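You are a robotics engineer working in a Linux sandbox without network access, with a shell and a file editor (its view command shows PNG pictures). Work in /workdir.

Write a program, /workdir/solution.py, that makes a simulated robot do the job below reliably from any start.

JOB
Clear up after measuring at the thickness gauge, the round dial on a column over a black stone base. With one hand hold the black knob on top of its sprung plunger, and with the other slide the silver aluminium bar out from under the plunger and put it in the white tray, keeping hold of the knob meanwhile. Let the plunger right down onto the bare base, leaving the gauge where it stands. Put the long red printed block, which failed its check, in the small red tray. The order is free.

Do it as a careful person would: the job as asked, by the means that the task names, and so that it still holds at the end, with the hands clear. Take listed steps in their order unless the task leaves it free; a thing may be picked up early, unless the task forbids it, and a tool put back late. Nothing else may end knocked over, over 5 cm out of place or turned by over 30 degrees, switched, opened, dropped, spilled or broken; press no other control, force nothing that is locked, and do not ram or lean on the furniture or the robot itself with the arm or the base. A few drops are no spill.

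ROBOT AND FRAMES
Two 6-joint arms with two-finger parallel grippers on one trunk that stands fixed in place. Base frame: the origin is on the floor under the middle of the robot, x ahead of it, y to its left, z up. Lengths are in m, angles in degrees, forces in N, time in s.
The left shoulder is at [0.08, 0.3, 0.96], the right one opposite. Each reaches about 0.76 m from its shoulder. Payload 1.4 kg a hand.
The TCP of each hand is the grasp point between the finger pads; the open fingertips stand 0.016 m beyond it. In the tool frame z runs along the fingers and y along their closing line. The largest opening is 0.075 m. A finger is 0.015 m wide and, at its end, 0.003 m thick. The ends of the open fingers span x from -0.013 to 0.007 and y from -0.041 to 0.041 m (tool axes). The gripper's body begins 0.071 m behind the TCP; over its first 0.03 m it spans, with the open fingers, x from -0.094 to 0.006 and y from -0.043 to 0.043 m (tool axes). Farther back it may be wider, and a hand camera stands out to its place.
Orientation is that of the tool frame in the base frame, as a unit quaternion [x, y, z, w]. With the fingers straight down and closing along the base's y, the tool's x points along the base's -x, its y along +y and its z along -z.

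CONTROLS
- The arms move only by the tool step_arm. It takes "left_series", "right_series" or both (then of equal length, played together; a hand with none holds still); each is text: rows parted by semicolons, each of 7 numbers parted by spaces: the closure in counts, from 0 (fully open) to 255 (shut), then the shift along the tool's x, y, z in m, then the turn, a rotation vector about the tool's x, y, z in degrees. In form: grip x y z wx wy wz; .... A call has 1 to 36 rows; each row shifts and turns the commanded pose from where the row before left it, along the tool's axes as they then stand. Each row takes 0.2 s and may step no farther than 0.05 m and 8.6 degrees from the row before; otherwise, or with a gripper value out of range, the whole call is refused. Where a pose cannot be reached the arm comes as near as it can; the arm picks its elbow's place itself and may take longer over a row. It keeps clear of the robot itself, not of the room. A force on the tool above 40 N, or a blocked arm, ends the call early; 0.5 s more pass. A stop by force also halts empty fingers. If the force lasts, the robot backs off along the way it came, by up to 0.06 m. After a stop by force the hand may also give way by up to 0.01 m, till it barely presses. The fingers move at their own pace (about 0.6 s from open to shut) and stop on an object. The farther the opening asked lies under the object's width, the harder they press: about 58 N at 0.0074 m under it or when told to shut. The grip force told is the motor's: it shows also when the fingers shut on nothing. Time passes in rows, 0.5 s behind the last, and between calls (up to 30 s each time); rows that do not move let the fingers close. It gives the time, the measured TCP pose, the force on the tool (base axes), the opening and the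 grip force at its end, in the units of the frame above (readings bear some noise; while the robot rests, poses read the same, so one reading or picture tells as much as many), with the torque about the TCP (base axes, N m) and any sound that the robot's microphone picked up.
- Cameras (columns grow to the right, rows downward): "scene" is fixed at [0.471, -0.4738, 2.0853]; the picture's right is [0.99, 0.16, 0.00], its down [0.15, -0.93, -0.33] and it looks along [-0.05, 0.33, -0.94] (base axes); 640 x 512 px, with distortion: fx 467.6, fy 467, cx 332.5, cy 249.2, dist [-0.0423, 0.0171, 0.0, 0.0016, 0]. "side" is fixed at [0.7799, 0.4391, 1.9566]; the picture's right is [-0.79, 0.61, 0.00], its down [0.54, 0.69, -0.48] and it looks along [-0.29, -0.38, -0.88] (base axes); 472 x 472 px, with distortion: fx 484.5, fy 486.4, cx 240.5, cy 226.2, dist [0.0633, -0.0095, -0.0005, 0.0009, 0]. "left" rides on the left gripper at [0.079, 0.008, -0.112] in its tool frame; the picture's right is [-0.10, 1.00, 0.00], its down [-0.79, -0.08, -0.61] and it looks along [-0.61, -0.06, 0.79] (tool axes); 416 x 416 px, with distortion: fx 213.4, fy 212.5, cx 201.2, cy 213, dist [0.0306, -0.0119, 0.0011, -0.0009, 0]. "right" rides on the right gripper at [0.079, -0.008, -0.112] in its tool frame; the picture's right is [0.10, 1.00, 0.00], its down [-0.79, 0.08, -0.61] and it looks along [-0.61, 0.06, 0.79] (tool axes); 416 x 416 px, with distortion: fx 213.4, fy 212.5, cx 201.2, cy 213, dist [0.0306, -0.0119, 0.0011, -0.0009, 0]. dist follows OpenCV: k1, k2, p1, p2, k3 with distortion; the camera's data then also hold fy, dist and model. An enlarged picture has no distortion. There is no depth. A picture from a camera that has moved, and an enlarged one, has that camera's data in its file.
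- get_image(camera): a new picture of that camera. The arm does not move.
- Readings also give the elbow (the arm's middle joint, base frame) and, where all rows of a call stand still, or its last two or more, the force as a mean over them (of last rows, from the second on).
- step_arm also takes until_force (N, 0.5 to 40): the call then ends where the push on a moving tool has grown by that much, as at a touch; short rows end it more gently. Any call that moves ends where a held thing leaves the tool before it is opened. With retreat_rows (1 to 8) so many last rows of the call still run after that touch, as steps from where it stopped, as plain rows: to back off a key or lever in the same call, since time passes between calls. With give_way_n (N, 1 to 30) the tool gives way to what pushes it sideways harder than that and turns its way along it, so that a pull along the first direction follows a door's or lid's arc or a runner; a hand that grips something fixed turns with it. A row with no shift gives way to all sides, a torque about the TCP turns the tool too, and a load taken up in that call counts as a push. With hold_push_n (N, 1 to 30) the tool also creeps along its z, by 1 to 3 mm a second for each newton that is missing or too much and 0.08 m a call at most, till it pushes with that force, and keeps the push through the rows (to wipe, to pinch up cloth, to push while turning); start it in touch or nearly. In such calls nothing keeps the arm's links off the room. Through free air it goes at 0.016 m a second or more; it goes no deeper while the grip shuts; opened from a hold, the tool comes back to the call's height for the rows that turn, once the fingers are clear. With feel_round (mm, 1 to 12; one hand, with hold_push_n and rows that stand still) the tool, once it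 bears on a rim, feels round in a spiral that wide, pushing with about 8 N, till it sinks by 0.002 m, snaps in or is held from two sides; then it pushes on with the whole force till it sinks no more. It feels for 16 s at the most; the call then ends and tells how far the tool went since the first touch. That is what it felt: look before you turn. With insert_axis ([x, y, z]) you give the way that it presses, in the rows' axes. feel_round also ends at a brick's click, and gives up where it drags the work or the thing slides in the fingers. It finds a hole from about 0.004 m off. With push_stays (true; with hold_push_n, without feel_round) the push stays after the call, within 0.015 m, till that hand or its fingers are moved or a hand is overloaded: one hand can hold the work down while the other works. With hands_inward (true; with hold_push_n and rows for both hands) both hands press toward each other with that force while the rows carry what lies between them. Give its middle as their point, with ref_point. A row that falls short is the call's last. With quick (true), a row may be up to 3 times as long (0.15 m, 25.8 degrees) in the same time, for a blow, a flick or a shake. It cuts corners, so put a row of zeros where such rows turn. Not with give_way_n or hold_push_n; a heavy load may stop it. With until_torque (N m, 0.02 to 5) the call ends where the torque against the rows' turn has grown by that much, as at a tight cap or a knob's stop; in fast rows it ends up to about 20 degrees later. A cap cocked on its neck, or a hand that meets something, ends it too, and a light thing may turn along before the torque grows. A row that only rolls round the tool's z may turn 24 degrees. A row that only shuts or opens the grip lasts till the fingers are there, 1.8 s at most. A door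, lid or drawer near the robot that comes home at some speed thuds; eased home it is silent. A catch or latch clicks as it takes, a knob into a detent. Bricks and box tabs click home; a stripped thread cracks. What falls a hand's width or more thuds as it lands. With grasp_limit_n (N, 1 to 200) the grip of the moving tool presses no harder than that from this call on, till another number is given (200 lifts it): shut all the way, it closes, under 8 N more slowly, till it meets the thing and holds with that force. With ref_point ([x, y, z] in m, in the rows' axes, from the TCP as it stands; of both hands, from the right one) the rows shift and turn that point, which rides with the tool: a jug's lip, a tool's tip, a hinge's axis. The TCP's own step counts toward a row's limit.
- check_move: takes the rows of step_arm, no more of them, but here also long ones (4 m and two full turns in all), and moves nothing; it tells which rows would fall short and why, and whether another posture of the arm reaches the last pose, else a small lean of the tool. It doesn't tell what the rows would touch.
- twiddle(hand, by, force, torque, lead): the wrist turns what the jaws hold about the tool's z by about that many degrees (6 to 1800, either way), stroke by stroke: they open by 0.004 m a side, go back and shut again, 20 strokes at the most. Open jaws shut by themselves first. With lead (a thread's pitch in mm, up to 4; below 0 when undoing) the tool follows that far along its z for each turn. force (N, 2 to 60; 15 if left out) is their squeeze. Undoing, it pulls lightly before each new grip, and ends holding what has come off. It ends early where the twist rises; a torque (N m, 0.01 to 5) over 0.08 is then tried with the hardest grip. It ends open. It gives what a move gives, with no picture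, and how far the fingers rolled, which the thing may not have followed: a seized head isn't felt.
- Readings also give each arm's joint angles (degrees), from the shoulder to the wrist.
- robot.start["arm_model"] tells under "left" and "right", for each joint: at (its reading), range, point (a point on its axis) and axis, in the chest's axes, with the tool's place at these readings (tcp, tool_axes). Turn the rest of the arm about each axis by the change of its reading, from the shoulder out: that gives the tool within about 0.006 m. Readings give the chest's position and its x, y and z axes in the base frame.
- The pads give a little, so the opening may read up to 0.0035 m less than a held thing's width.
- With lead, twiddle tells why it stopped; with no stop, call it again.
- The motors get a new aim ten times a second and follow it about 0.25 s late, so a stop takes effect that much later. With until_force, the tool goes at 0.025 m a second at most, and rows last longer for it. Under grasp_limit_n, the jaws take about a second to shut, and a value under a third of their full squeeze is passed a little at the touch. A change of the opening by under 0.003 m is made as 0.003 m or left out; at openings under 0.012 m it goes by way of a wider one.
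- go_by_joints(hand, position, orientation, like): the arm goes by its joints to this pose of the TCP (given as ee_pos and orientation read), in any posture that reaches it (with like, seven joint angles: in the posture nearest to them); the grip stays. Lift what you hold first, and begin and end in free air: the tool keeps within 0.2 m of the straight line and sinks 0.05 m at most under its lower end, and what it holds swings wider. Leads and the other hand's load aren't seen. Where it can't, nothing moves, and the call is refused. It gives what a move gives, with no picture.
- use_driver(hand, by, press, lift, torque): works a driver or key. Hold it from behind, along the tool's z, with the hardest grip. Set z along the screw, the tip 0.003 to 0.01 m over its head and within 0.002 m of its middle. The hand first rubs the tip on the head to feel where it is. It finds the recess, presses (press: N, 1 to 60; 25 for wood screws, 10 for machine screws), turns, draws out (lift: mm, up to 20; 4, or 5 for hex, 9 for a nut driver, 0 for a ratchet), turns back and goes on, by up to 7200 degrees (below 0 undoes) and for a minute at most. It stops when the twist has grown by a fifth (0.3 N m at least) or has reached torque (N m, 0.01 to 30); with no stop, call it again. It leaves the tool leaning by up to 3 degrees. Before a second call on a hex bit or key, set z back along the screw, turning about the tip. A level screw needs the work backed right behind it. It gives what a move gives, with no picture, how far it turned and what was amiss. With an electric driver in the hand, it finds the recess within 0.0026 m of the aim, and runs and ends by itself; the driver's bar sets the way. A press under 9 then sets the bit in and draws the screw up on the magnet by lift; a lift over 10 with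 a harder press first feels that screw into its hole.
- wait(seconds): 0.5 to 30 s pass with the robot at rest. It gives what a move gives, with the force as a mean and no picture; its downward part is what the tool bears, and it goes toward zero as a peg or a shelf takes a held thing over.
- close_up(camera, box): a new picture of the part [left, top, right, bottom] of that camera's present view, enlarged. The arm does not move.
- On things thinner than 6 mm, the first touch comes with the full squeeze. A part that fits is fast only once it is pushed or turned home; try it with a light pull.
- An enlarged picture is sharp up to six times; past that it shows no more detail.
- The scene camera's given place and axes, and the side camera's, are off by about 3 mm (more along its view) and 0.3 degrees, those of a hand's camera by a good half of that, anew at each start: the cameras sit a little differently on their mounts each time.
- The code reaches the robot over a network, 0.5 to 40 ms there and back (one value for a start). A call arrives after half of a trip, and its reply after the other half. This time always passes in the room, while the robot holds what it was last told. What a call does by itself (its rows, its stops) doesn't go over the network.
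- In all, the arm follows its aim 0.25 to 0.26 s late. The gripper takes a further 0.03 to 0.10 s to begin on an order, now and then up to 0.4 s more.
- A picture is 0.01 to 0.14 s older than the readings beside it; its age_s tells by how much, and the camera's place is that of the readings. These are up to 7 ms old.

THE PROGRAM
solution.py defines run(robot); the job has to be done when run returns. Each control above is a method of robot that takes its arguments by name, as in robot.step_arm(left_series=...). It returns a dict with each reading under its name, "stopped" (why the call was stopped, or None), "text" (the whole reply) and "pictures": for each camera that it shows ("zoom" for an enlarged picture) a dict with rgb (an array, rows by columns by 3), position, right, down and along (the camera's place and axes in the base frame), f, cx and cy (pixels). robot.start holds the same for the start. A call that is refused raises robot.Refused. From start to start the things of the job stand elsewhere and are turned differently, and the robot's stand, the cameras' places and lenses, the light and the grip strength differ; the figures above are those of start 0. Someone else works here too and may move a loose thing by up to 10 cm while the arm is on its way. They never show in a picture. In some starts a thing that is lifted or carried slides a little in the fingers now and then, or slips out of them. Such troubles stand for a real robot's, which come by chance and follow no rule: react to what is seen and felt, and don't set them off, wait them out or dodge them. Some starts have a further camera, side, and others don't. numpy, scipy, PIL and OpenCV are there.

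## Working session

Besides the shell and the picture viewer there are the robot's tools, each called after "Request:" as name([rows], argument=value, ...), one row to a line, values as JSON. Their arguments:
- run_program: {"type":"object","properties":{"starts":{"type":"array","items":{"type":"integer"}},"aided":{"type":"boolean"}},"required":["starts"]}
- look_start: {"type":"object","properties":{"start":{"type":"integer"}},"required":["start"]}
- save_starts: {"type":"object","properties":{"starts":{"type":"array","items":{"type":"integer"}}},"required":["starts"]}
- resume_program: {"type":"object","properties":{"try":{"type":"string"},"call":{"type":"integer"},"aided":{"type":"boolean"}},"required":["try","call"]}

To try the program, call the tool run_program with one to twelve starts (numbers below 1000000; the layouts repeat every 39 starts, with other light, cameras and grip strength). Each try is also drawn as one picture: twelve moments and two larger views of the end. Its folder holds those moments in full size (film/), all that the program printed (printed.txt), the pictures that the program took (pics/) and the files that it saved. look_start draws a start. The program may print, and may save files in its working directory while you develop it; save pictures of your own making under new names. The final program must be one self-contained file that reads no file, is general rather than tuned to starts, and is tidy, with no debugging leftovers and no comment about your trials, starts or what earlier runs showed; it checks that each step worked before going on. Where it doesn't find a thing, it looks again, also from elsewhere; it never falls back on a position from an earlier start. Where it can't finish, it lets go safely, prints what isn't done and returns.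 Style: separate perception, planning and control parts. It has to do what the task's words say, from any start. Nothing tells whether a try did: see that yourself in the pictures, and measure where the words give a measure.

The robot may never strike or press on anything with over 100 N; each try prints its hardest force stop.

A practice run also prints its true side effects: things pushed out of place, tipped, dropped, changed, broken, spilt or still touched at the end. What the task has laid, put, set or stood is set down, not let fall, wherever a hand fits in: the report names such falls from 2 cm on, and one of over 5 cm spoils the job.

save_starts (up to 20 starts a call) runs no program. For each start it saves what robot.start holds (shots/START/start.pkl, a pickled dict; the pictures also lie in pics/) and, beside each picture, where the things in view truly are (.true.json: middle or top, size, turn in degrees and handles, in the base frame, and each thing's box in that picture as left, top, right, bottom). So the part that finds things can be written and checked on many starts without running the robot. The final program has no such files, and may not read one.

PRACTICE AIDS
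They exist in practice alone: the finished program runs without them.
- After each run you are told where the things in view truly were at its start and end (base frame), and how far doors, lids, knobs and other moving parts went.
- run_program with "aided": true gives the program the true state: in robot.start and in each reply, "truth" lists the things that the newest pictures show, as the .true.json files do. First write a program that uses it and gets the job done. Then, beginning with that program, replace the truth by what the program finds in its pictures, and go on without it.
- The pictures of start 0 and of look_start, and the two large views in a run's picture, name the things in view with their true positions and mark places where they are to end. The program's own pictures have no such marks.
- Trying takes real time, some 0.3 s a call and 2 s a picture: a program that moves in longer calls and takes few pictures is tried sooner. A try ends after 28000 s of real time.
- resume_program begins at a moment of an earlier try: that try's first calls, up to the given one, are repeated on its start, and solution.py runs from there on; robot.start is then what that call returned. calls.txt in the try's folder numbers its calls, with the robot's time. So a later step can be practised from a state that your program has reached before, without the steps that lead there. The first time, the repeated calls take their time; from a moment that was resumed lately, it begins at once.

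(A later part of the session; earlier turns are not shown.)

View /workdir/view/a.png

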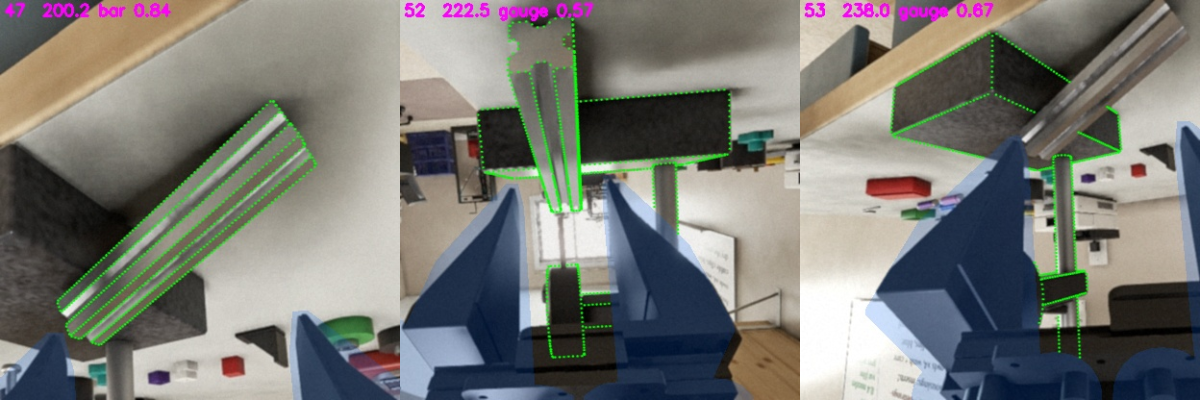

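```bash
cd /workdir/dev; wc -l src/*; cat mk.sh; cat src/10_geometry.py src/15_arm.py
```

```text
   369 src/10_geometry.py
   144 src/15_arm.py
   242 src/20_picture.py
   114 src/25_search.py
   293 src/30_eyes.py
   158 src/40_paths.py
   359 src/45_plans.py
   179 src/50_control.py
   596 src/60_job.py
  2454 total
#!/bin/bash
cd /workdir/dev; if [ "$1" = final ]; then cat src/*.py > ../solution.py; elif [ "$1" = inject ]; then cat src/*.py hooks.py inject.py > ../solution.py; else cat src/*.py hooks.py > ../solution.py; fi; python -c "import ast;ast.parse(open('/workdir/solution.py').read())"; wc -l ../solution.py
import collections
import contextlib
import copy
import itertools

import cv2
import numpy as np
from scipy.spatial.transform import Rotation

# ======================================================================================
# Geometry: poses, solids and the shapes of the things
# ======================================================================================

BENCH = 0.86                       # height of the bench top
X, Y, Z = np.eye(3)


def turn(axis, degrees):
    """Rotation matrix about a unit axis."""
    return cv2.Rodrigues(np.radians(degrees) * np.asarray(axis, float))[0]


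def pose(rotation=np.eye(3), place=(0, 0, 0)):
    T = np.eye(4)
    T[:3, :3], T[:3, 3] = rotation, place
    return T


def standing(x, y, yaw, z=BENCH):
    return pose(turn(Z, yaw), (x, y, z))


def inverse(T):
    return pose(T[:3, :3].T, -T[:3, :3].T @ T[:3, 3])


def apply(T, points):
    return np.asarray(points) @ T[:3, :3].T + T[:3, 3]


def shifted(T, shift):
    return pose(T[:3, :3], T[:3, 3] + shift)


def swivel(point, degrees, axis=Z):
    """A turn about a line through a point, by default the upright one."""
    rotation = turn(axis, degrees)
    return pose(rotation, point - rotation @ point)


def yaw_of(T):
    return np.degrees(np.arctan2(T[1, 0], T[0, 0]))


def difference(A, B):
    """The shift (m) and the rotation vector (degrees) that lead from A to B, in base axes."""
    spin = Rotation.from_matrix(B[:3, :3] @ A[:3, :3].T).as_rotvec()
    return B[:3, 3] - A[:3, 3], np.degrees(spin)


def apart(A, B):
    shift, spin = difference(A, B)
    return np.linalg.norm(shift), np.linalg.norm(spin)


def moved(T, shift, spin):
    return pose(turn(spin, 1) @ T[:3, :3], T[:3, 3] + shift)


def between(A, B, share):
    shift, spin = difference(A, B)
    return moved(A, share * shift, share * spin)


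def along_line(a, b, spacing):
    """Evenly spread points on a line, each with the line's direction."""
    a, b = np.asarray(a, float), np.asarray(b, float)
    length = np.linalg.norm(b - a)
    count = max(1, int(length / spacing))
    points = a + np.outer((np.arange(count) + 0.5) / count, b - a)
    return np.hstack([points, np.tile((b - a) / length, (count, 1))])


def along_outline(half_x, half_y, radius, z, spacing):
    """Points and directions round a level rectangle with rounded corners (or a circle)."""
    samples = []
    cx, cy = half_x - radius, half_y - radius
    centres = np.array([(cx, cy, z), (-cx, cy, z), (-cx, -cy, z), (cx, -cy, z)])
    count = max(1, int(radius * np.pi / 2 / spacing))
    for k in range(4):
        angle = (k + (np.arange(count) + 0.5) / count) * np.pi / 2
        out = np.stack([np.cos(angle), np.sin(angle), 0 * angle], 1)
        samples.append(np.hstack([centres[k] + radius * out, np.cross(Z, out)]))
        side = radius * turn(Z, 90 * (k + 1))[:, 0]
        a, b = centres[k] + side, centres[(k + 1) % 4] + side
        if np.linalg.norm(b - a) > spacing:
            samples.append(along_line(a, b, spacing))
    return np.vstack(samples)


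class Box:
    """A box, given by its extents in the frame of its thing, or in a frame set in that."""

    def __init__(self, x, y, z, drawn=True, frame=np.eye(4)):
        extent = np.array([x, y, z], float)
        self.frame = frame @ pose(place=extent.mean(1))
        self.half = (extent[:, 1] - extent[:, 0]) / 2
        self.drawn = drawn

    def corners(self):
        return apply(self.frame, self.half * list(itertools.product((-1, 1), repeat=3)))

    def excess(self, p):
        return np.abs(p) - self.half

    def distance(self, points):
        over = self.excess(apply(inverse(self.frame), points))
        return np.linalg.norm(np.maximum(over, 0), axis=1) + np.minimum(over.max(1), 0)

    def passage(self, eye, rays, half):
        """Where rays from the eye enter and leave, as shares of their length."""
        a, b = (-half - eye) / rays, (half - eye) / rays
        return np.minimum(a, b).max(1), np.maximum(a, b).min(1)

    def hides(self, eye, points):
        to_own = inverse(self.frame)
        eye = apply(to_own, eye)
        rays = apply(to_own, points) - eye + 1e-9
        enter, leave = self.passage(eye, rays, np.maximum(self.half - 0.0003, 0.0002))
        return (enter < leave) & (enter < 1) & (leave > 0)

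    def own_edges(self, eye, spacing):
        lines = []
        for axis in range(3):
            for signs in itertools.product((-1, 1), repeat=2):
                middle = np.insert(signs, axis, 0) * self.half
                reach = np.eye(3)[axis] * max(self.half[axis] - 0.0015, 0.0005)
                lines.append(along_line(middle - reach, middle + reach, spacing))
        return np.vstack(lines)

    def edges(self, eye, spacing):
        own = self.own_edges(apply(inverse(self.frame), eye), spacing)
        return np.hstack([apply(self.frame, own[:, :3]), own[:, 3:] @ self.frame[:3, :3].T])


class Cylinder(Box):
    """A cylinder, upright unless it is given another rotation."""

    def __init__(self, centre, radius, length, rotation=np.eye(3)):
        self.frame = pose(rotation, centre)
        self.half = np.array([radius, radius, length / 2])
        self.drawn = True

    def excess(self, p):
        return np.stack([np.hypot(p[:, 0], p[:, 1]), np.abs(p[:, 2])], 1) - self.half[1:]

    def passage(self, eye, rays, half):
        enter, leave = super().passage(eye, rays, half)
        a, b = (rays[:, :2] ** 2).sum(1), rays[:, :2] @ eye[:2]
        root = np.sqrt(np.maximum(b * b - a * (eye[:2] @ eye[:2] - half[0] ** 2), 0))
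        return np.maximum(enter, (-b - root) / a), np.minimum(leave, (-b + root) / a)

    def own_edges(self, eye, spacing):
        radius, _, end = self.half
        lines = [along_outline(radius, radius, radius, z, spacing) for z in (-end, end)]
        away = np.hypot(eye[0], eye[1])
        if away > radius:
            for sign in (-1, 1):
                angle = np.arctan2(eye[1], eye[0]) + sign * np.arccos(radius / away)
                at = radius * np.array([np.cos(angle), np.sin(angle), 0])
                lines.append(along_line(at - end * Z, at + end * Z, spacing))
        return np.vstack(lines)


class Wire(Box):
    """A line through some points; it shows, but hides nothing."""

    def __init__(self, points):
        self.frame, self.points, self.drawn = pose(), points, True

    def hides(self, eye, points):
        return np.zeros(len(points), bool)

    def own_edges(self, eye, spacing):
        return np.vstack([along_line(a, b, spacing) for a, b in zip(self.points, self.points[1:])])


class Fillet:
    """A rounded edge that runs level round a rectangle with rounded corners."""

    def __init__(self, half_x, half_y, rounding, z, radius):
        self.outline, self.radius = (half_x - radius, half_y - radius, rounding - radius, z), radius

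    def edges(self, eye, spacing):
        line = along_outline(*self.outline, spacing)
        aside = np.cross(line[:, 3:], line[:, :3] - eye)
        aside = np.pad(self.radius * aside / np.linalg.norm(aside, axis=1, keepdims=True), ((0, 0), (0, 3)))
        return np.vstack([line + aside, line - aside]) if self.radius else line


class Flanks:
    """The upright silhouettes of a wall that runs round a rectangle with rounded corners."""

    def __init__(self, half_x, half_y, rounding, low, high):
        self.ring, self.rise = along_outline(half_x, half_y, rounding, low, 0.001)[:, :3], (high - low) * Z

    def edges(self, eye, spacing):
        rays = self.ring - eye
        bearing = np.arctan2(rays @ np.cross(Z, eye), -rays[:, :2] @ eye[:2])
        return np.vstack([along_line(at, at + self.rise, spacing)
                          for at in self.ring[[bearing.argmin(), bearing.argmax()]]])


class Thing:
    """Solids and further visible outlines, with a pose whose origin is the middle of the foot.
    A tray also has points within its walls."""

    def __init__(self, name, colour, size, solids, outlines=(), walls=()):
        self.name, self.colour, self.size = name, colour, np.array(size)
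        self.solids, self.outlines, self.walls = solids, list(outlines), walls
        self.pose = None

    def at(self, T):
        other = copy.copy(self)
        other.pose = T
        return other

    @property
    def middle(self):
        return apply(self.pose, self.size[2] / 2 * Z)

    @property
    def level(self):
        return bool(self.pose[2, 2] > np.cos(np.radians(6)))

    def resting(self, z=BENCH):
        """The thing as it would lie on a level surface right under it."""
        return self.at(standing(*self.middle[:2], yaw_of(self.pose), z))

    def tipped(self, axis, degrees):
        """The thing turned about one of its own axes, with its lowest corner as high as before."""
        other = self.at(swivel(self.middle, degrees, self.pose[:3, :3] @ axis) @ self.pose)
        return other.at(shifted(other.pose, (self.corners()[:, 2].min() - other.corners()[:, 2].min()) * Z))

    def corners(self):
        return apply(self.pose, np.vstack([solid.corners() for solid in self.solids]))

    def distance(self, points):
        own = apply(inverse(self.pose), points)
        return np.min([solid.distance(own) for solid in self.solids], axis=0)

    def hides(self, eye, points):
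        to_own = inverse(self.pose)
        eye, own = apply(to_own, eye), apply(to_own, points)
        return np.any([solid.hides(eye, own) for solid in self.solids], axis=0)

    def edges(self, eye, spacing):
        """Points on all edges that could show from the eye, and the edges' directions there."""
        eye = apply(inverse(self.pose), eye)
        parts = [solid for solid in self.solids if solid.drawn] + self.outlines
        own = np.vstack([part.edges(eye, spacing) for part in parts])
        return apply(self.pose, own[:, :3]), own[:, 3:] @ self.pose[:3, :3].T


def lies_in(thing, tray):
    """Whether a thing lies flat on the floor of a tray."""
    own = apply(inverse(tray.pose), thing.corners())
    return (np.abs(own[:, :2]) < tray.size[:2] / 2 + 0.002).all() and own[:, 2].max() < thing.size[2] + 0.01


def bedded(thing, tray):
    """A thing as it would lie flat on the floor of a tray, as near as can be to where it is."""
    own = inverse(tray.pose) @ thing.resting().pose
    play = np.maximum(tray.size[:2] / 2 - TRAY_WALL - np.abs(own[:2, :2]) @ thing.size[:2] / 2, 0)
    return thing.at(tray.pose @ pose(own[:3, :3], (*np.clip(own[:2, 3], -play, play), TRAY_FLOOR)))


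def overlap(things, others):
    """How deep the walls of trays reach into any of the things."""
    return max([0, *(-thing.distance(apply(tray.pose, tray.walls)).min() for tray in things + others
                     for thing in things if len(tray.walls) and not len(thing.walls))])


def is_over(thing, other):
    """Whether the middle of a thing is over the footprint of another."""
    return bool((np.abs(apply(inverse(other.pose), thing.middle)[:2]) < other.size[:2] / 2).all())


def lies_on(thing, other):
    return thing.level and is_over(thing, other)


def bearers(thing, others):
    """The nearest of the others, in a list, if the thing lies on or in it, or leans against it."""
    points = thing.edges(Z, 0.008)[0]
    under = [other for other in others if is_over(thing, other)]
    nearest = sorted(others, key=lambda other: other.distance(points).min())
    return (under or ([] if thing.level else nearest))[:1]


def tray(name, colour, size, wall, rounding, foot, floor_shows):
    a, b, height = size[0] / 2, size[1] / 2, size[2]
    upright = (foot, height - wall / 4)
    solids = [Box((foot - a, a - foot), (foot - b, b - foot), (0, TRAY_FLOOR), False)]
    ring = np.array([(a, rounding - b), (a, b - rounding), (a - rounding, b), (rounding - a, b)])
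    ring = np.vstack([ring, -ring])
    for start, (dx, dy) in zip(ring, np.roll(ring, -1, 0) - ring):
        frame = standing(*start, np.degrees(np.arctan2(dy, dx)), 0)
        solids.append(Box((0, np.hypot(dx, dy)), (0, wall), upright, False, frame))
    outlines = [Fillet(a, b, rounding, height - wall / 2, wall / 2), Fillet(a, b, rounding, foot, foot),
                Flanks(a, b, rounding, *upright)]
    if floor_shows:
        outlines.append(Fillet(a - wall, b - wall, rounding - wall, TRAY_FLOOR, 0))
    walls = [along_outline(a - wall / 2, b - wall / 2, rounding - wall / 2, z, 0.008)[:, :3]
             for z in (height / 2, height - wall / 2)]
    return Thing(name, colour, size, solids, outlines, np.vstack(walls))


def block(length, width, height):
    solid = Box((-length / 2, length / 2), (-width / 2, width / 2), (0, height))
    return Thing("block", "red", (length, width, height), [solid])


def slotted_bar(length, width):
    """A square bar with a tapering slot along each side."""
    end, half = length / 2, width / 2
    side = half * np.array([(0, -1, 1), (0, -0.355, 1), (0, -0.2, 0.7), (0, 0.2, 0.7), (0, 0.355, 1)])
    profile = np.vstack([side @ turn(X, 90 * k) for k in range(4)]) + half * Z
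    outlines = [Wire(np.vstack([profile, profile[:1]]) + x * X) for x in (-end, end)]
    outlines += [Wire([point - end * X, point + end * X]) for k, point in enumerate(profile) if k % 5 not in (2, 3)]
    return Thing("bar", "pale", (length, width, width), [Box((-end, end), (-half, half), (0, width), False)], outlines)


# The gauge's x points from the dial's face to the column. Its plunger is a thing of its
# own, with the origin under the foot.
STONE = 0.04                       # height of the gauge's base
PLUNGER_X = -0.033
KNOB_HEIGHT = 0.2045               # of the knob's middle over the plunger's foot
KNOB_WIDTH = 0.022
PLUNGER_TRAVEL = 0.04
GAUGE = Thing("gauge", "black", (0.16, 0.11, 0.23), [
    Box((-0.08, 0.08), (-0.055, 0.055), (0, STONE)),
    Cylinder((0.056, 0, 0.135), 0.009, 0.19),                             # column
    Box((-0.021, 0.07), (-0.013, 0.013), (0.152, 0.1715)),                # arm
    Box((0.014, 0.046), (-0.011, 0.011), (0.17, 0.184), False),           # power switch
    Cylinder((-0.034, 0, 0.16), 0.0382, 0.026, turn(Y, 90)),              # dial
    Box((-0.0478, -0.047), (-0.0265, 0.0265), (0.16, 0.182)),             # display
    Box((-0.053, -0.047), (-0.009, 0.009), (0.137, 0.149), False)])       # zero button
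PLUNGER = Thing("plunger", "black", (KNOB_WIDTH, KNOB_WIDTH, 0.214), [
    Cylinder((0, 0, 0.0015), 0.004, 0.003),
    Cylinder((0, 0, 0.1), 0.0023, 0.192),
    Cylinder((0, 0, KNOB_HEIGHT), 0.0109, 0.018)])
BAR = slotted_bar(0.12, 0.02)
BLOCK, BLOCK_ON_SIDE = block(0.07, 0.04, 0.025), block(0.07, 0.025, 0.04)
TRAY_WALL, TRAY_FLOOR = 0.0023, 0.003
WHITE_TRAY = tray("white tray", "pale", (0.13, 0.11, 0.0396), 0.0018, 0.0098, 0.0023, False)
RED_TRAY = tray("red tray", "red", (0.08, 0.056, 0.026), TRAY_WALL, 0.0057, 0.0022, True)


def stances(kind):
    """The shapes that a thing has as it lies on one or another of its faces."""
    return [BLOCK, BLOCK_ON_SIDE] if kind.name == BLOCK.name else [kind]


def brim(thing):
    """The height of a thing; of the gauge, that of its base."""
    return min(thing.size[2], STONE)


# ======================================================================================
# Geometry: the arms
# ======================================================================================

JOINT_LOW = np.array([-148, -88, 15, -88, 2, -118.0])          # the elbow's: just short of straight
JOINT_HIGH = np.array([173, 118, 175, 88, 178, 118.0])
UPPER_ARM, FOREARM, WRIST = np.array([0, 0, 0.264]), np.array([0.245, 0, 0.06]), np.array([0.074, 0, 0])
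SHOULDER_OFFSET = 0.02
WRIST_TO_TCP = np.array([0.044, 0, 0.1663])
LEVEL_TOOL = np.array([[0, 0, 1.0], [0, 1, 0], [-1, 0, 0]])    # fingers ahead, camera below
OPEN = 0.075
PAD = np.array([-0.002, 0, 0.008])                             # middle of the fingers' ends

# A finger's outline in the tool frame: x, z and its thickness there.
FINGER = 0.001 * np.array([(-9, 16, 3), (6, 16, 3), (7, 0, 5.5), (8, -10, 8), (9, -25, 15), (12, -42, 18),
                           (10, -70, 20), (-40, -70, 20), (-90, -70, 12), (-88, -55, 10), (-64, -45, 9),
                           (-44, -31, 7), (-31, -18, 5), (-16, 6, 4)])
# The rest of the hand as spheres in the tool frame: x, y, z and radius.
PALM = 0.001 * np.array([(x, y, -82, 12) for x in (-83, -50, -17) for y in (-40, -14, 14, 40)]
                        + [(-44, 0, z, 32) for z in (-112, -138, -166)] + [(-86, 0, -105, 17)])
CAMERA_STALK = 0.001 * np.array([(x, 0, -123, 12) for x in (0, 20, 40, 60)]
                                + [(90, y, -123, 16) for y in (-9, 9)])
# The open fingers as a hand's camera sees them.
SILHOUETTE = 0.001 * np.array([(4.9, 52, -25.6), (5.6, 45, -10.5), (5.7, 40.1, 15.8), (5.3, 37.7, 15.6),
                               (-5, 37.6, 15.6), (-15.9, 37.8, 4.4), (-32.7, 38.4, -18.1)])
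FINGERS = Thing("fingers", "black", (0, 0, 0), [Wire(SILHOUETTE * (1, side, 1)) for side in (-1, 1)])


def tool_rotation(heading, pitch, roll=0.0):
    """Fingers pointing along a compass heading, pitched down from the level, and rolled."""
    return turn(Z, heading) @ turn(Y, pitch) @ turn(X, roll) @ LEVEL_TOOL


def heading_and_pitch(T):
    """Of a tool whose fingers close along a level line."""
    ahead = np.cross(T[:3, 1], Z)
    return np.degrees([np.arctan2(ahead[1], ahead[0]), np.arctan2(-T[2, 2], T[:3, 2] @ ahead)])


def backed(T, distance):
    """A pose of such a tool moved level, against its heading."""
    return shifted(T, distance * np.cross(Z, T[:3, 1]))


def finger_points(outline, opening, side):
    """The inner and outer face of one finger in the tool frame."""
    x, z, thickness = outline.T
    return np.vstack([np.stack([x, side * (opening / 2 + out * thickness), z], 1) for out in (0, 1)])


def as_spheres(points):
    return np.pad(points, ((0, 0), (0, 1)))


def hand_spheres(opening, spacing=0.009, padding=0.0):
    """The hand in the tool frame; the padding goes round all of it but the fingers."""
    rim = np.vstack([np.linspace(a, b, int(np.hypot(*(b - a)[:2]) / spacing) + 1, endpoint=False)
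                     for a, b in zip(FINGER, np.roll(FINGER, -1, 0))])
    fingers = np.vstack([finger_points(rim, opening, side) for side in (-1, 1)])
    return np.vstack([as_spheres(fingers), np.vstack([PALM, CAMERA_STALK]) + (0, 0, 0, padding)])


def carried(T, spheres):
    return np.hstack([apply(T, spheres[:, :3]), spheres[:, 3:]])


class Arm:
    """Kinematics of one arm; joint angles are the six moving ones as read, in degrees. Its
    errors are the six joints' offsets, a shift of the whole arm and a turn of the tool."""

    def __init__(self, side, errors=np.zeros(12)):
        self.side, self.errors = side, errors
        self.mirror = -1 if side == "left" else 1
        self.root = np.array([0.06, -0.3 * self.mirror, 0.96]) + errors[6:9]
        self.skew = turn(errors[9:], 1)

    def links(self, q):
        """Shoulder, elbow, the wrist's two joints, the wrist motor's axis, and the tool's pose."""
        q = q + self.errors[:6]
        R = turn(Z, self.mirror * q[0])
        shoulder = self.root + SHOULDER_OFFSET * R[:, 0]
        elbow = shoulder + R @ turn(Y, q[1]) @ UPPER_ARM
        bend = elbow + R @ turn(Y, q[1] + q[2] - 90) @ FOREARM
        R = R @ turn(Y, q[1] + q[2] + q[3] - 90)
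        wrist = bend + R @ WRIST
        tool = R @ turn(Z, self.mirror * (90 - q[4])) @ turn(X, self.mirror * q[5]) @ LEVEL_TOOL
        return shoulder, elbow, bend, wrist, R[:, 2], pose(tool @ self.skew, wrist + tool @ WRIST_TO_TCP)

    def tool(self, q):
        return self.links(q)[-1]

    def joints(self, T):
        """The joint angles for a pose of the tool; where the arm is too short, the elbow's is out of range."""
        tool = T[:3, :3] @ self.skew.T
        wrist = T[:3, 3] - tool @ WRIST_TO_TCP - self.root
        heading = np.degrees(np.arctan2(wrist[1], wrist[0]))
        N = turn(Z, -heading) @ tool @ LEVEL_TOOL.T
        pitch, swing = np.arctan2(-N[2, 0], N[0, 0]), np.arcsin(np.clip(N[1, 0], -1, 1))
        out = np.hypot(*wrist[:2]) - SHOULDER_OFFSET - WRIST[0] * np.cos(pitch)
        up = wrist[2] + WRIST[0] * np.sin(pitch)
        a, b = np.linalg.norm(UPPER_ARM), np.linalg.norm(FOREARM)
        cosine = (out * out + up * up - a * a - b * b) / (2 * a * b)
        fold = np.arccos(np.clip(cosine, -1, 1)) - max(cosine - 1, 0)
        lean = np.arctan2(out, up) - np.arctan2(b * np.sin(fold), a + b * np.cos(fold))
        elbow = fold + np.arctan2(FOREARM[2], FOREARM[0])
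        q = np.degrees([0, lean, elbow, pitch - lean - elbow + np.pi / 2, np.pi / 2 - self.mirror * swing,
                        self.mirror * np.arctan2(-N[1, 2], N[1, 1])])
        q[0] = self.mirror * heading
        return q - self.errors[:6]

    def link_angles(self, q):
        """The angles at which the links truly stand while the motors read q."""
        return Arm(self.side).joints(self.tool(q))

    def nudged(self, q, goal, weights, steps):
        """Joint angles near q that bring the tool closer to a goal. The weights rate what it
        misses the goal by, the steps are changes of the joints that count as much."""
        def miss(angles):
            return weights @ np.concatenate(difference(self.tool(angles), goal))

        now = miss(q)
        slopes = np.array([(now - miss(q + 0.1 * step)) / 0.1 for step in np.diag(steps)]).T
        return q + steps * np.linalg.solve(slopes.T @ slopes + np.eye(6), slopes.T @ now)

    def heading_to(self, point):
        return np.degrees(np.arctan2(*(point - self.root)[1::-1]))

    def link_spheres(self, q):
        """Spheres round the arm from the shoulder to the wrist."""
        shoulder, elbow, bend, wrist, motor, _ = self.links(q)
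        centres = np.vstack([np.linspace(shoulder, elbow, 6), np.linspace(elbow, bend, 7)[1:],
                             (bend + wrist) / 2, wrist + 0.056 * motor])
        return np.hstack([centres, np.array([[0.045] * 4 + [0.055] * 4 + [0.042] * 4 + [0.042, 0.04]]).T])

    def spheres(self, q, hand):
        """Spheres round the whole arm; hand holds those of the hand, in the tool frame."""
        return np.vstack([carried(self.tool(q), hand), self.link_spheres(q)])


def joint_room(q):
    """Degrees left to the nearest end of a joint's range."""
    return -np.inf if q is None else min((q - JOINT_LOW).min(), (JOINT_HIGH - q).min())
```

```bash
cd /workdir/dev; cat src/60_job.py
```

```text
# ======================================================================================
# Control: the skills
# ======================================================================================

FIRM_GRIP, LIGHT_GRIP = 40, 20     # N


class Worker:
    """What one hand can do with the help of the eyes."""

    def __init__(self, hand, eyes):
        self.hand, self.eyes = hand, eyes
        self.width = None          # of what it holds
        self.knob = None           # while it holds the knob: its pose with the plunger right down

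    # ---- getting about

    def space(self, *ignored):
        return Space(self.eyes.others(*ignored), self.eyes.bench, self.eyes.rig.other(self.hand).spheres())

    def travel(self, q):
        """Goes to a posture clear of everything; with a load, as low as it can."""
        hand = self.hand
        if joint_room(q) < 0:
            raise Setback(f"the {hand.side} arm does not reach that far")
        way = (hand.arm, hand.joints, q, hand.shape(), self.space())
        if hand.load:
            hand.move(low_path(*way) or find_path(*way, 0.012) or any_path(*way), CARRY)
            self.check_load()
        else:
            hand.move(any_path(*way), TRAVEL)

    def withdraw(self):
        hand, space = self.hand, self.space()
        if space.clearance(hand.arm, hand.joints, hand.shape()) < (0.008 if hand.load else 0.02):
            hand.move(way_out(hand.arm, hand.joints, hand.shape(), space), SLOW)

    def depart(self, shift):
        """Glides away from a place by a shift or, if the arm cannot, by some other way out."""
        hand = self.hand
        path = straight_path(hand.arm, hand.joints, shifted(hand.pose, shift))
        hand.move(path or way_out(hand.arm, hand.joints, hand.shape(), self.space()), SLOW)

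    def park(self, swing=0):
        self.withdraw()
        self.travel(at_rest(swing))

    # ---- looking

    def locate(self, kind):
        """Finds a thing from above; if need be a little later, with the arm out of the way, or
        with the hand's own camera."""
        if self.eyes.find(kind):
            return
        self.eyes.rig.wait(1.5)
        if self.eyes.find(kind):
            return
        if self.hand.load:
            self.stop_over(None)
        for swing in (0, -40, 25):
            self.park(swing)
            if self.eyes.find(kind) or self.eyes.search(kind, self.hand.side):
                return
        raise Setback(f"the {kind.name} is not to be seen")

    def inspect(self, kind):
        """Looks from close by for a thing that may have fallen, or been knocked aside."""
        eyes, point = self.eyes, self.eyes[kind].middle
        near = [other for other in eyes.others(PLUNGER, BLOCK, BAR) if other.distance(point[None])[0] < 0.06]
        self.hand.open()
        self.travel(viewpoint(self.hand.arm, point, self.hand.arm.heading_to(point), 75, self.space()))
        for other in near:
            eyes.look(self.hand, other, spread=0.003)
        return eyes.look_round(self.hand, kind, 0.021, SURE) or eyes.look_round(self.hand, kind, 0.054, SURE)

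    def trace(self, kind):
        """Finds the block or the bar, which may lie on or in another thing, or lean against it."""
        eyes = self.eyes
        if eyes.knows(kind) and not eyes.trusts(kind):
            self.inspect(kind)
        if not (eyes.trusts(kind) and eyes.bearers(kind)):
            self.locate(kind)
            if eyes.bearers(kind) and not self.inspect(kind):
                raise Setback(f"the {kind.name} is not to be made out")

    def look(self, *kinds, spread=0.002):
        """Gives those of the things that the hand's camera finds; the first has to be among them."""
        seen = self.eyes.look(self.hand, *kinds, spread=spread)
        if not seen:
            self.eyes.rig.wait(2)
            seen = self.eyes.look(self.hand, *kinds, spread=spread + 0.003)
        if not seen:
            self.eyes.doubt(kinds[0])
            raise Setback(f"the {kinds[0].name} is not where it was")
        return seen

    def view(self, point, heading, pitch, *kinds, spread=0.003):
        """Looks at things from a distance."""
        self.travel(viewpoint(self.hand.arm, point, heading, pitch, self.space()))
        return self.look(*kinds, spread=spread)

    def align(self, wanted, tolerances, *kinds):
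        """Looks and corrects until the hand is seen to be at the pose that wanted() gives."""
        hand = self.hand
        for _ in range(6):
            goal = wanted()
            weights = strictness(goal, *tolerances)
            if max(np.divide(apart(hand.pose, goal), (CREEP, 3))) > 1:
                hand.creep(goal, weights, 0)
            hand.settle(goal, 1.3 * weights)
            self.look(*kinds, spread=0.001)
            if hand.miss(wanted(), weights) <= 1:
                return
        if hand.miss(wanted(), weights) > 2:
            raise Setback(f"the {hand.side} hand does not line up with the {kinds[0].name}")

    def descend(self, corners, tolerances, near_enough):
        """Creeps down through some poses. Where the hand stays above its way, it ends over the
        last pose if it is near enough to that, and else goes back up."""
        hand, corners, sag = self.hand, [self.hand.pose, *corners], self.hand.sag
        stops = [between(a, b, share) for a, b in zip(corners, corners[1:])
                 for share in np.linspace(0, 1, max(round(apart(a, b)[0] / CREEP), 1) + 1)[1:]]
        end = stops[-1]
        for stop in stops:
            hand.creep(stop, strictness(stop, *tolerances, 0.003), 1)
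            if hand.pose[2, 3] > stop[2, 3] + 0.005:
                hand.relax(sag)
                if hand.pose[2, 3] > end[2, 3] + near_enough:
                    hand.glide(corners[0])
                    raise Setback(f"something is in the way of the {hand.side} hand")
                end = shifted(end, (hand.pose[2, 3] - end[2, 3]) * Z)
                break
        hand.settle(end, strictness(end, *tolerances, 0.003), 1)

    # ---- picking and placing

    def take(self, kind, grasp, force=FIRM_GRIP):
        hand = self.hand
        hand.shut(force)
        if not hand.grips(grasp.width):
            self.eyes.doubt(kind)
            raise Setback(f"the {kind.name} is not squarely between the fingers")
        hand.load, self.width = gripped(self.eyes[kind], hand.pose, grasp), grasp.width
        self.eyes.forget(kind)

    def check_load(self):
        if not self.hand.grips(self.width):
            raise Setback(f"the {self.hand.load.name} has slipped out of the fingers")

    def fallen(self):
        """The load as it comes to lie if it leaves the fingers now."""
        held = self.hand.held
        return held.resting() if len(held.walls) else next(resting_places(held, self.eyes.others(held), 0))

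    def let_go(self, room):
        self.check_load()
        self.eyes.keep(self.fallen())
        self.hand.open(self.width + room)

    def reach_down(self, grasp, *scene):
        """Brings the open fingers down round the last of these things, which lies in the first."""
        hand, eyes, kind = self.hand, self.eyes, scene[-1]
        above = GRIP_DEPTH + HOVER + max(BENCH + brim(scene[0]) - apply(eyes[kind].pose, eyes[kind].size * Z)[2], 0)
        across = np.clip((grasp.opening - grasp.width) / 6, 0.0008, 0.002)

        def over(height):
            T = eyes[kind].pose @ grasp.tool
            return shifted(T, height * (Z - T[2, 1] * T[:3, 1]))

        hand.open(grasp.opening)
        self.travel(hand.arm.joints(over(above + HOVER / 2)))
        self.look(*scene)
        self.align(lambda: over(above), (0.003, across, 0.003), *scene)
        self.descend([over(0)], (0.003, 1.5 * across), 0.006)

    def pick(self, kind, tray):
        """Takes a lying thing, in a way that serves for the tray."""
        hand, eyes = self.hand, self.eyes

        def choose(near=None):
            grasp = choose_grasp(hand.arm, eyes[kind], eyes[tray], self.space(kind), near)
            if grasp is None:
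                raise OutOfReach(f"the {kind.name} or the {tray.name} is out of reach")
            return grasp

        scene = eyes.bearers(kind) + [kind]
        if scene[0].name != tray.name:
            self.locate(tray)
        first = choose()
        hand.open()
        if kind not in self.view(eyes[kind].middle, *heading_and_pitch(eyes[kind].pose @ first.tool), *scene):
            eyes.doubt(kind)
            raise Setback(f"the {kind.name} is not where it was")
        if scene[0].name != tray.name and not eyes.find(tray):
            raise Setback(f"the {tray.name} is not where it was")
        grasp = choose(near=eyes[kind].pose @ first.tool)
        self.reach_down(grasp, *scene)
        self.take(kind, grasp)
        if scene[0].name == GAUGE.name:
            self.withdraw()
        else:
            self.depart((brim(scene[0]) + 0.008) * Z)

    def lay(self, tray):
        """Lays the load in a tray; False if it is not held in a way that serves for that."""
        hand, eyes, kind = self.hand, self.eyes, self.hand.load

        def plan(near=None):
            berth, cost = placement(hand.arm, hand.load, self.width, eyes[tray], self.space(), near)
            return berth if cost < (AWKWARD if near is None else 2 * AWKWARD) else None

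        def tool(load_pose, height=0.0):
            return shifted(eyes[tray].pose @ load_pose @ inverse(hand.load.pose), height * Z)

        berth = plan()
        if berth:
            self.travel(hand.arm.joints(tool(berth.entry, 1.6 * HOVER)))
            self.look(tray, spread=0.003)
            berth = plan(near=tool(berth.release))
        if berth is None:
            return False
        self.align(lambda: tool(berth.entry, HOVER), (*berth.tolerance, 0.003), tray)
        self.check_load()
        self.descend([tool(berth.entry), tool(berth.release)], 1.3 * np.array(berth.tolerance), 0.01)
        self.let_go(LET_GO)
        eyes.doubt(kind)
        self.rise_from(tray)
        return True

    def rise_from(self, tray):
        hand = self.hand
        hand.creep(shifted(hand.pose, 0.012 * Z), strictness(hand.pose, 0.003, 0.002, 0.005), 0)
        self.depart((BENCH + tray.size[2] + 0.025 - hand.pose[2, 3]) * Z)

    def stop_over(self, tray):
        """Sets the load down on the bench; given a tray, so that it can be taken anew for that."""
        hand = self.hand
        T, _ = stopover(hand.arm, hand.load, tray and self.eyes[tray], self.space(), hand.held.middle)
        if T is None:
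            raise OutOfReach(f"there is no good place for the {hand.load.name}")
        self.travel(hand.arm.joints(shifted(T, 0.025 * Z)))
        hand.creep(shifted(T, -0.003 * Z), strictness(T, 0.004, 0.004, 0.003), 1)
        self.let_go(0.02)
        self.withdraw()

    def put(self, kind, tray):
        """One go at getting a thing into a tray, from wherever it is now."""
        hand, eyes = self.hand, self.eyes
        for _ in range(4):
            if hand.load:
                self.locate(tray)
            else:
                self.trace(kind)
                if eyes.knows(tray) and lies_in(eyes[kind], eyes[tray]):
                    return
                self.pick(kind, tray)
            if self.lay(tray):
                self.look(tray, spread=0.003)
                if eyes.look_round(hand, kind, 0.021, CERTAIN) and lies_in(eyes[kind], eyes[tray]):
                    return
            else:
                self.stop_over(tray)
        raise Setback(f"the {kind.name} does not lie in the {tray.name}")

    def slide_tray(self, tray, offset):
        """Pinches a wall of a tray and slides it to a pose, given in the frame of its home."""
        hand, eyes = self.hand, self.eyes

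        def goal():
            return eyes.homes.get(tray.name, eyes[tray].pose) @ offset

        def choose():
            grasp, _ = wall_grasp(hand.arm, eyes[tray], goal(), self.space(tray))
            if grasp is None:
                raise Setback(f"the {tray.name} is out of reach")
            return grasp

        heading, pitch = heading_and_pitch(eyes[tray].pose @ choose().tool)
        hand.open()
        self.withdraw()
        self.view(eyes[tray].middle, heading, pitch, tray)
        grasp = choose()
        self.reach_down(grasp, tray)
        stood = eyes[tray]
        contents = [thing for thing in eyes.others(tray) if is_over(thing, stood)]
        eyes.homes.setdefault(tray.name, stood.pose)
        place = eyes.homes[tray.name] @ offset
        self.take(tray, grasp, LIGHT_GRIP)
        try:
            T = shifted(place @ inverse(hand.held.pose) @ hand.pose, 0.001 * Z)
            hand.creep(T, strictness(T, 0.003, 0.003, 0.002), 3)
        finally:
            eyes.keep(self.fallen())
            eyes.keep(*(thing.at(eyes[tray].pose @ inverse(stood.pose) @ thing.pose) for thing in contents))
            hand.open(WALL_GAP - 0.008)
        self.rise_from(tray)
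        self.look(tray, spread=0.004)
        if max(np.divide(apart(eyes[tray].pose, place), (0.015, 10))) > 1:
            raise Setback(f"the {tray.name} has not come along")

    # ---- the knob

    def hold_knob(self):
        hand, eyes = self.hand, self.eyes

        def knob(back=0.0):
            T = eyes[PLUNGER].pose @ grip
            return shifted(T, -back * T[:3, 2])

        grip, _ = knob_grasp(hand.arm, eyes[PLUNGER], self.space(PLUNGER))
        if grip is None:
            raise Setback("the knob is out of reach")
        hand.open()
        self.withdraw()
        self.view(eyes[GAUGE].middle + 0.02 * Z, heading_and_pitch(knob())[0], 42, *eyes.gauge_parts())
        self.travel(hand.arm.joints(knob(0.045)))
        self.look(GAUGE, PLUNGER)
        hand.glide(knob())
        self.look(GAUGE, PLUNGER)
        self.align(knob, (0.003, 0.001, 0.002), GAUGE, PLUNGER)
        hand.shut(LIGHT_GRIP)
        if not hand.grips(KNOB_WIDTH):
            raise Setback("the knob is not between the fingers")
        self.knob = shifted(hand.pose, (BENCH + STONE - eyes[PLUNGER].pose[2, 3]) * Z)

    def move_plunger(self, height):
        """Moves the plunger's foot toward a height over the base; gives the height that it got to."""
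        hand, goal = self.hand, shifted(self.knob, height * Z)
        self.check_knob()
        hand.creep(goal, strictness(goal, 0.002, 0.0015, 0.002), 3)
        self.check_knob()
        reached = hand.pose[2, 3] - self.knob[2, 3]
        self.eyes.keep(plunger_on(self.eyes[GAUGE].pose, reached))
        return reached

    def check_knob(self):
        if not self.hand.grips(KNOB_WIDTH):
            raise Setback("the knob has slipped out of the fingers")

    def plunger_rest(self):
        """The height over the base of what lies under the plunger."""
        under = apply(self.eyes[GAUGE].pose, [(PLUNGER_X, 0, STONE + 0.01)])
        return BAR.size[2] if self.eyes.knows(BAR) and self.eyes[BAR].distance(under)[0] < 0.003 else 0.0

    def lower_plunger(self):
        """Lowers the plunger until it bears on what is under it, lets go, and gives the height
        that it is then seen at."""
        hand, rest = self.hand, self.plunger_rest()
        for beyond in (0.005, 0.01):
            if self.move_plunger(rest - beyond) > rest - beyond + 0.0025:
                break
        self.leave_knob()
        self.look(GAUGE, PLUNGER, spread=0.003)
        return self.eyes[PLUNGER].pose[2, 3] - BENCH - STONE

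    def leave_knob(self):
        self.hand.open()
        self.knob = None
        self.eyes.keep(plunger_on(self.eyes[GAUGE].pose, self.plunger_rest()))
        self.depart(-0.05 * self.hand.pose[:3, 2])

    # ---- the bar on the gauge

    def choose_end(self):
        grasp, _ = end_grasp(self.hand.arm, self.eyes[BAR], self.eyes[GAUGE], self.space(BAR))
        if grasp is None:
            raise Setback("the bar is out of reach")
        return grasp

    def reach_for_bar(self):
        """Brings the open fingers round the end of the bar; gives the grasp."""
        hand, eyes = self.hand, self.eyes
        T = eyes[BAR].pose @ self.choose_end().tool
        hand.open()
        self.view(T[:3, 3], *heading_and_pitch(T), GAUGE, BAR, PLUNGER)
        grasp = self.choose_end()
        hand.open(grasp.opening)
        self.travel(hand.arm.joints(shifted(backed(eyes[BAR].pose @ grasp.tool, 0.035), 0.008 * Z)))
        return self.close_in()

    def close_in(self):
        hand, eyes = self.hand, self.eyes
        self.look(GAUGE, BAR, PLUNGER)
        grasp = self.choose_end()
        if grasp.opening > hand.opening + 0.003:
            hand.open(grasp.opening)
        self.align(lambda: eyes[BAR].pose @ grasp.tool, (0.002, 0.0015, 0.002), GAUGE, BAR, PLUNGER)
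        return grasp

    def slide_bar_out(self, grasp):
        """Draws the bar as far as the base bears it, takes it anew nearer to its middle and draws
        it clear of the plunger."""
        hand, eyes = self.hand, self.eyes
        self.take(BAR, grasp)
        shift = last_rest(hand.held, eyes[GAUGE], np.cross(Z, hand.pose[:3, 1]))
        if shift is not None:
            hand.creep(shifted(hand.pose, shift + 0.002 * Z), strictness(hand.pose, 0.003, 0.002, 0.002), 2)
            self.let_go(0.02)
            self.take(BAR, self.close_in())
        start, back = hand.pose, np.cross(Z, hand.pose[:3, 1])
        way = max(((eyes[PLUNGER].middle - hand.held.corners()) @ back).max(), 0) + 0.016
        hand.creep(shifted(start, way * back + 0.004 * Z), strictness(start, 0.003, 0.002, 0.002), 0)
        self.depart(0.024 * back + 0.012 * Z)

    # ---- after a setback

    def recover(self):
        """Opens fingers that have lost what they held, and gets clear of things."""
        hand = self.hand
        if self.knob is not None:
            if not hand.grips(KNOB_WIDTH):
                self.leave_knob()
            return
        if hand.closure == 255 and not (hand.load and hand.grips(self.width)):
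            if hand.load:
                self.eyes.keep(self.fallen())
                self.eyes.doubt(hand.load)
            hand.open(hand.opening + 0.025)
        self.withdraw()

    def stand_down(self):
        """Gently gives up whatever the hand still holds."""
        if self.knob is not None:
            self.lower_plunger()
        elif self.hand.load:
            self.stop_over(None)


# ======================================================================================
# The job
# ======================================================================================

class Job:
    def __init__(self, robot):
        self.rig = Rig(robot)
        self.eyes = Eyes(self.rig)
        self.workers = [Worker(hand, self.eyes) for hand in self.rig.hands.values()]

    def persist(self, step, *arguments, tries=5):
        """Carries out a step, anew after each setback. Gives the last setback if all tries fail."""
        for _ in range(tries):
            try:
                step(*arguments)
                return None
            except Setback as setback:
                reason = setback
            for worker in self.workers:
                with contextlib.suppress(Setback):
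                    worker.recover()
        return reason

    def nearest(self, *kinds):
        """The worker that has the shortest reach to all of these things."""
        places = [self.eyes[kind].middle for kind in kinds if self.eyes.knows(kind)]
        return min(self.workers, key=lambda worker: max(
            (np.linalg.norm(place - worker.hand.arm.root) for place in places), default=0))

    def survey(self):
        """Draws the arms back and finds the gauge, and with it the bench; notes the other things."""
        for hand in self.rig.hands.values():
            hand.move([hand.joints, at_rest(hand.joints[0])], TRAVEL)
        self.workers[-1].locate(GAUGE)
        self.eyes.bench = self.eyes[GAUGE].pose @ pose(place=-GAUGE.size[0] / 2 * X)
        for kind in (RED_TRAY, BLOCK, WHITE_TRAY):
            self.eyes.find(kind)

    def slider(self, tray, goal):
        """The free worker for which it is easiest to slide a tray to a pose, and the cost."""
        free = [worker for worker in self.workers if worker.knob is None]
        return cheapest([(0, worker) for worker in free],
                        lambda worker: wall_grasp(worker.hand.arm, self.eyes[tray], goal, worker.space(tray))[1])

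    def slide(self, tray, goal):
        worker, _ = self.slider(tray, goal)
        if worker is None:
            raise Setback(f"the {tray.name} is out of reach")
        worker.slide_tray(tray, inverse(self.eyes.homes.get(tray.name, self.eyes[tray].pose)) @ goal)
        worker.park()

    def fetch(self, tray, user, loads, hindrance=lambda tray: 0):
        """Has a tray slid to where a worker can lay one of the loads in it."""
        home = self.eyes.homes.get(tray.name, self.eyes[tray].pose)
        places = tray_places(user.hand.arm, self.eyes[tray], home, loads, user.space(tray))
        goal, _ = cheapest(places, lambda T: hindrance(tray.at(T)) + self.slider(tray, T)[1] / 4, 1.5)
        if goal is None:
            raise Setback(f"the {tray.name} cannot be brought within reach")
        self.slide(tray, goal)

    def stow(self, worker, kind, tray):
        """One go at getting a thing into its tray, which is slid nearer if it has to be."""
        try:
            worker.put(kind, tray)
        except OutOfReach:
            worker.stand_down()
            loads = sorted(grasps(worker.hand.arm, self.eyes[kind], worker.space(kind)), key=lambda way: way[0])
            if not loads:
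                raise Setback(f"the {kind.name} is out of reach") from None
            self.fetch(tray, worker, loads[:24])
            worker.put(kind, tray)

    def clear_block(self):
        busy = [worker for worker in self.workers if worker.hand.load]
        self.stow(busy[0] if busy else self.nearest(BLOCK, RED_TRAY), BLOCK, RED_TRAY)

    def ready_tray(self, puller):
        """Sees to it that the bar, as it comes off the gauge, can be laid in the white tray."""
        arm, eyes = puller.hand.arm, self.eyes
        tray, rest = eyes[WHITE_TRAY], puller.space(BAR, WHITE_TRAY)

        def drawing(tray):
            return extraction(arm, eyes[BAR], eyes[GAUGE], rest.including(tray))

        cost, grasp, load = drawing(tray)
        farther = tray.at(shifted(tray.pose, 0.012 * turn(Z, arm.heading_to(tray.middle))[:, 0]))
        if grasp and placement(arm, load, grasp.width, farther, rest.including(farther))[1] > HANDY:
            self.fetch(WHITE_TRAY, puller, [(0, grasp, load)], lambda tray: drawing(tray)[0] - cost)

    def put_back(self, tray):
        """Slides a tray back to where it stood, unless it is near enough to that."""
        home = self.eyes.homes.get(tray.name)
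        if home is not None and not in_place(self.eyes[tray].pose, home):
            self.slide(tray, home)

    def cast(self):
        """Who holds the knob, and who takes the bar."""
        def cost(pair):
            holder, puller = pair
            return (knob_grasp(holder.hand.arm, self.eyes[PLUNGER], holder.space(PLUNGER))[1]
                    + AWKWARD * (puller is not self.nearest(WHITE_TRAY))
                    + end_grasp(puller.hand.arm, self.eyes[BAR], self.eyes[GAUGE], puller.space(BAR))[1])

        least, pair = min(((cost(pair), pair) for pair in itertools.permutations(self.workers)), key=lambda item: item[0])
        if least == np.inf:
            raise Setback("the hands cannot reach both the knob and the bar")
        return pair

    def clear_gauge(self, holder, puller):
        """One go at getting the bar into its tray while the knob is held."""
        eyes = self.eyes
        if holder.knob is None:
            puller.locate(WHITE_TRAY)
            if holder.plunger_rest():
                holder.locate(GAUGE)
                self.ready_tray(puller)
            holder.hold_knob()
        if not puller.hand.load:
            puller.trace(BAR)
        if BAR in eyes.gauge_parts():
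            grasp = puller.reach_for_bar()
            if holder.move_plunger(BAR.size[2] + KNOB_LIFT) < BAR.size[2] + KNOB_LIFT / 2:
                raise Setback("the plunger does not come up")
            puller.slide_bar_out(grasp)
        self.stow(puller, BAR, WHITE_TRAY)

    def finish_gauge(self, holder):
        if holder.knob is None:
            holder.hold_knob()
        if holder.lower_plunger() > 0.005:
            raise Setback("the plunger is not down on the base")

    def report(self, what, setback):
        if setback:
            print(f"Not done: {what}, because {setback}.")
        return not setback

    def release_all(self):
        for worker in sorted(self.workers, key=lambda worker: worker.knob is not None):
            self.report(f"freeing the {worker.hand.side} hand", self.persist(worker.stand_down))

    def work(self):
        if not self.report("anything", self.persist(self.survey, tries=2)):
            return
        self.report("putting the block in the red tray", self.persist(self.clear_block, tries=7))
        self.release_all()
        try:
            holder, puller = self.cast()
        except Setback as setback:
            self.report("clearing the gauge", setback)
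            return
        if self.report("putting the bar in the white tray", self.persist(self.clear_gauge, holder, puller, tries=7)):
            self.persist(puller.park)
            self.report("lowering the plunger", self.persist(self.finish_gauge, holder, tries=2))

    def run(self):
        try:
            self.work()
        finally:
            self.release_all()
            for tray in (WHITE_TRAY, RED_TRAY):
                self.report(f"sliding the {tray.name} back", self.persist(self.put_back, tray, tries=3))
            for worker in self.workers:
                self.report(f"drawing back the {worker.hand.side} arm", self.persist(worker.park))


def run(robot):
    Job(robot).run()
```

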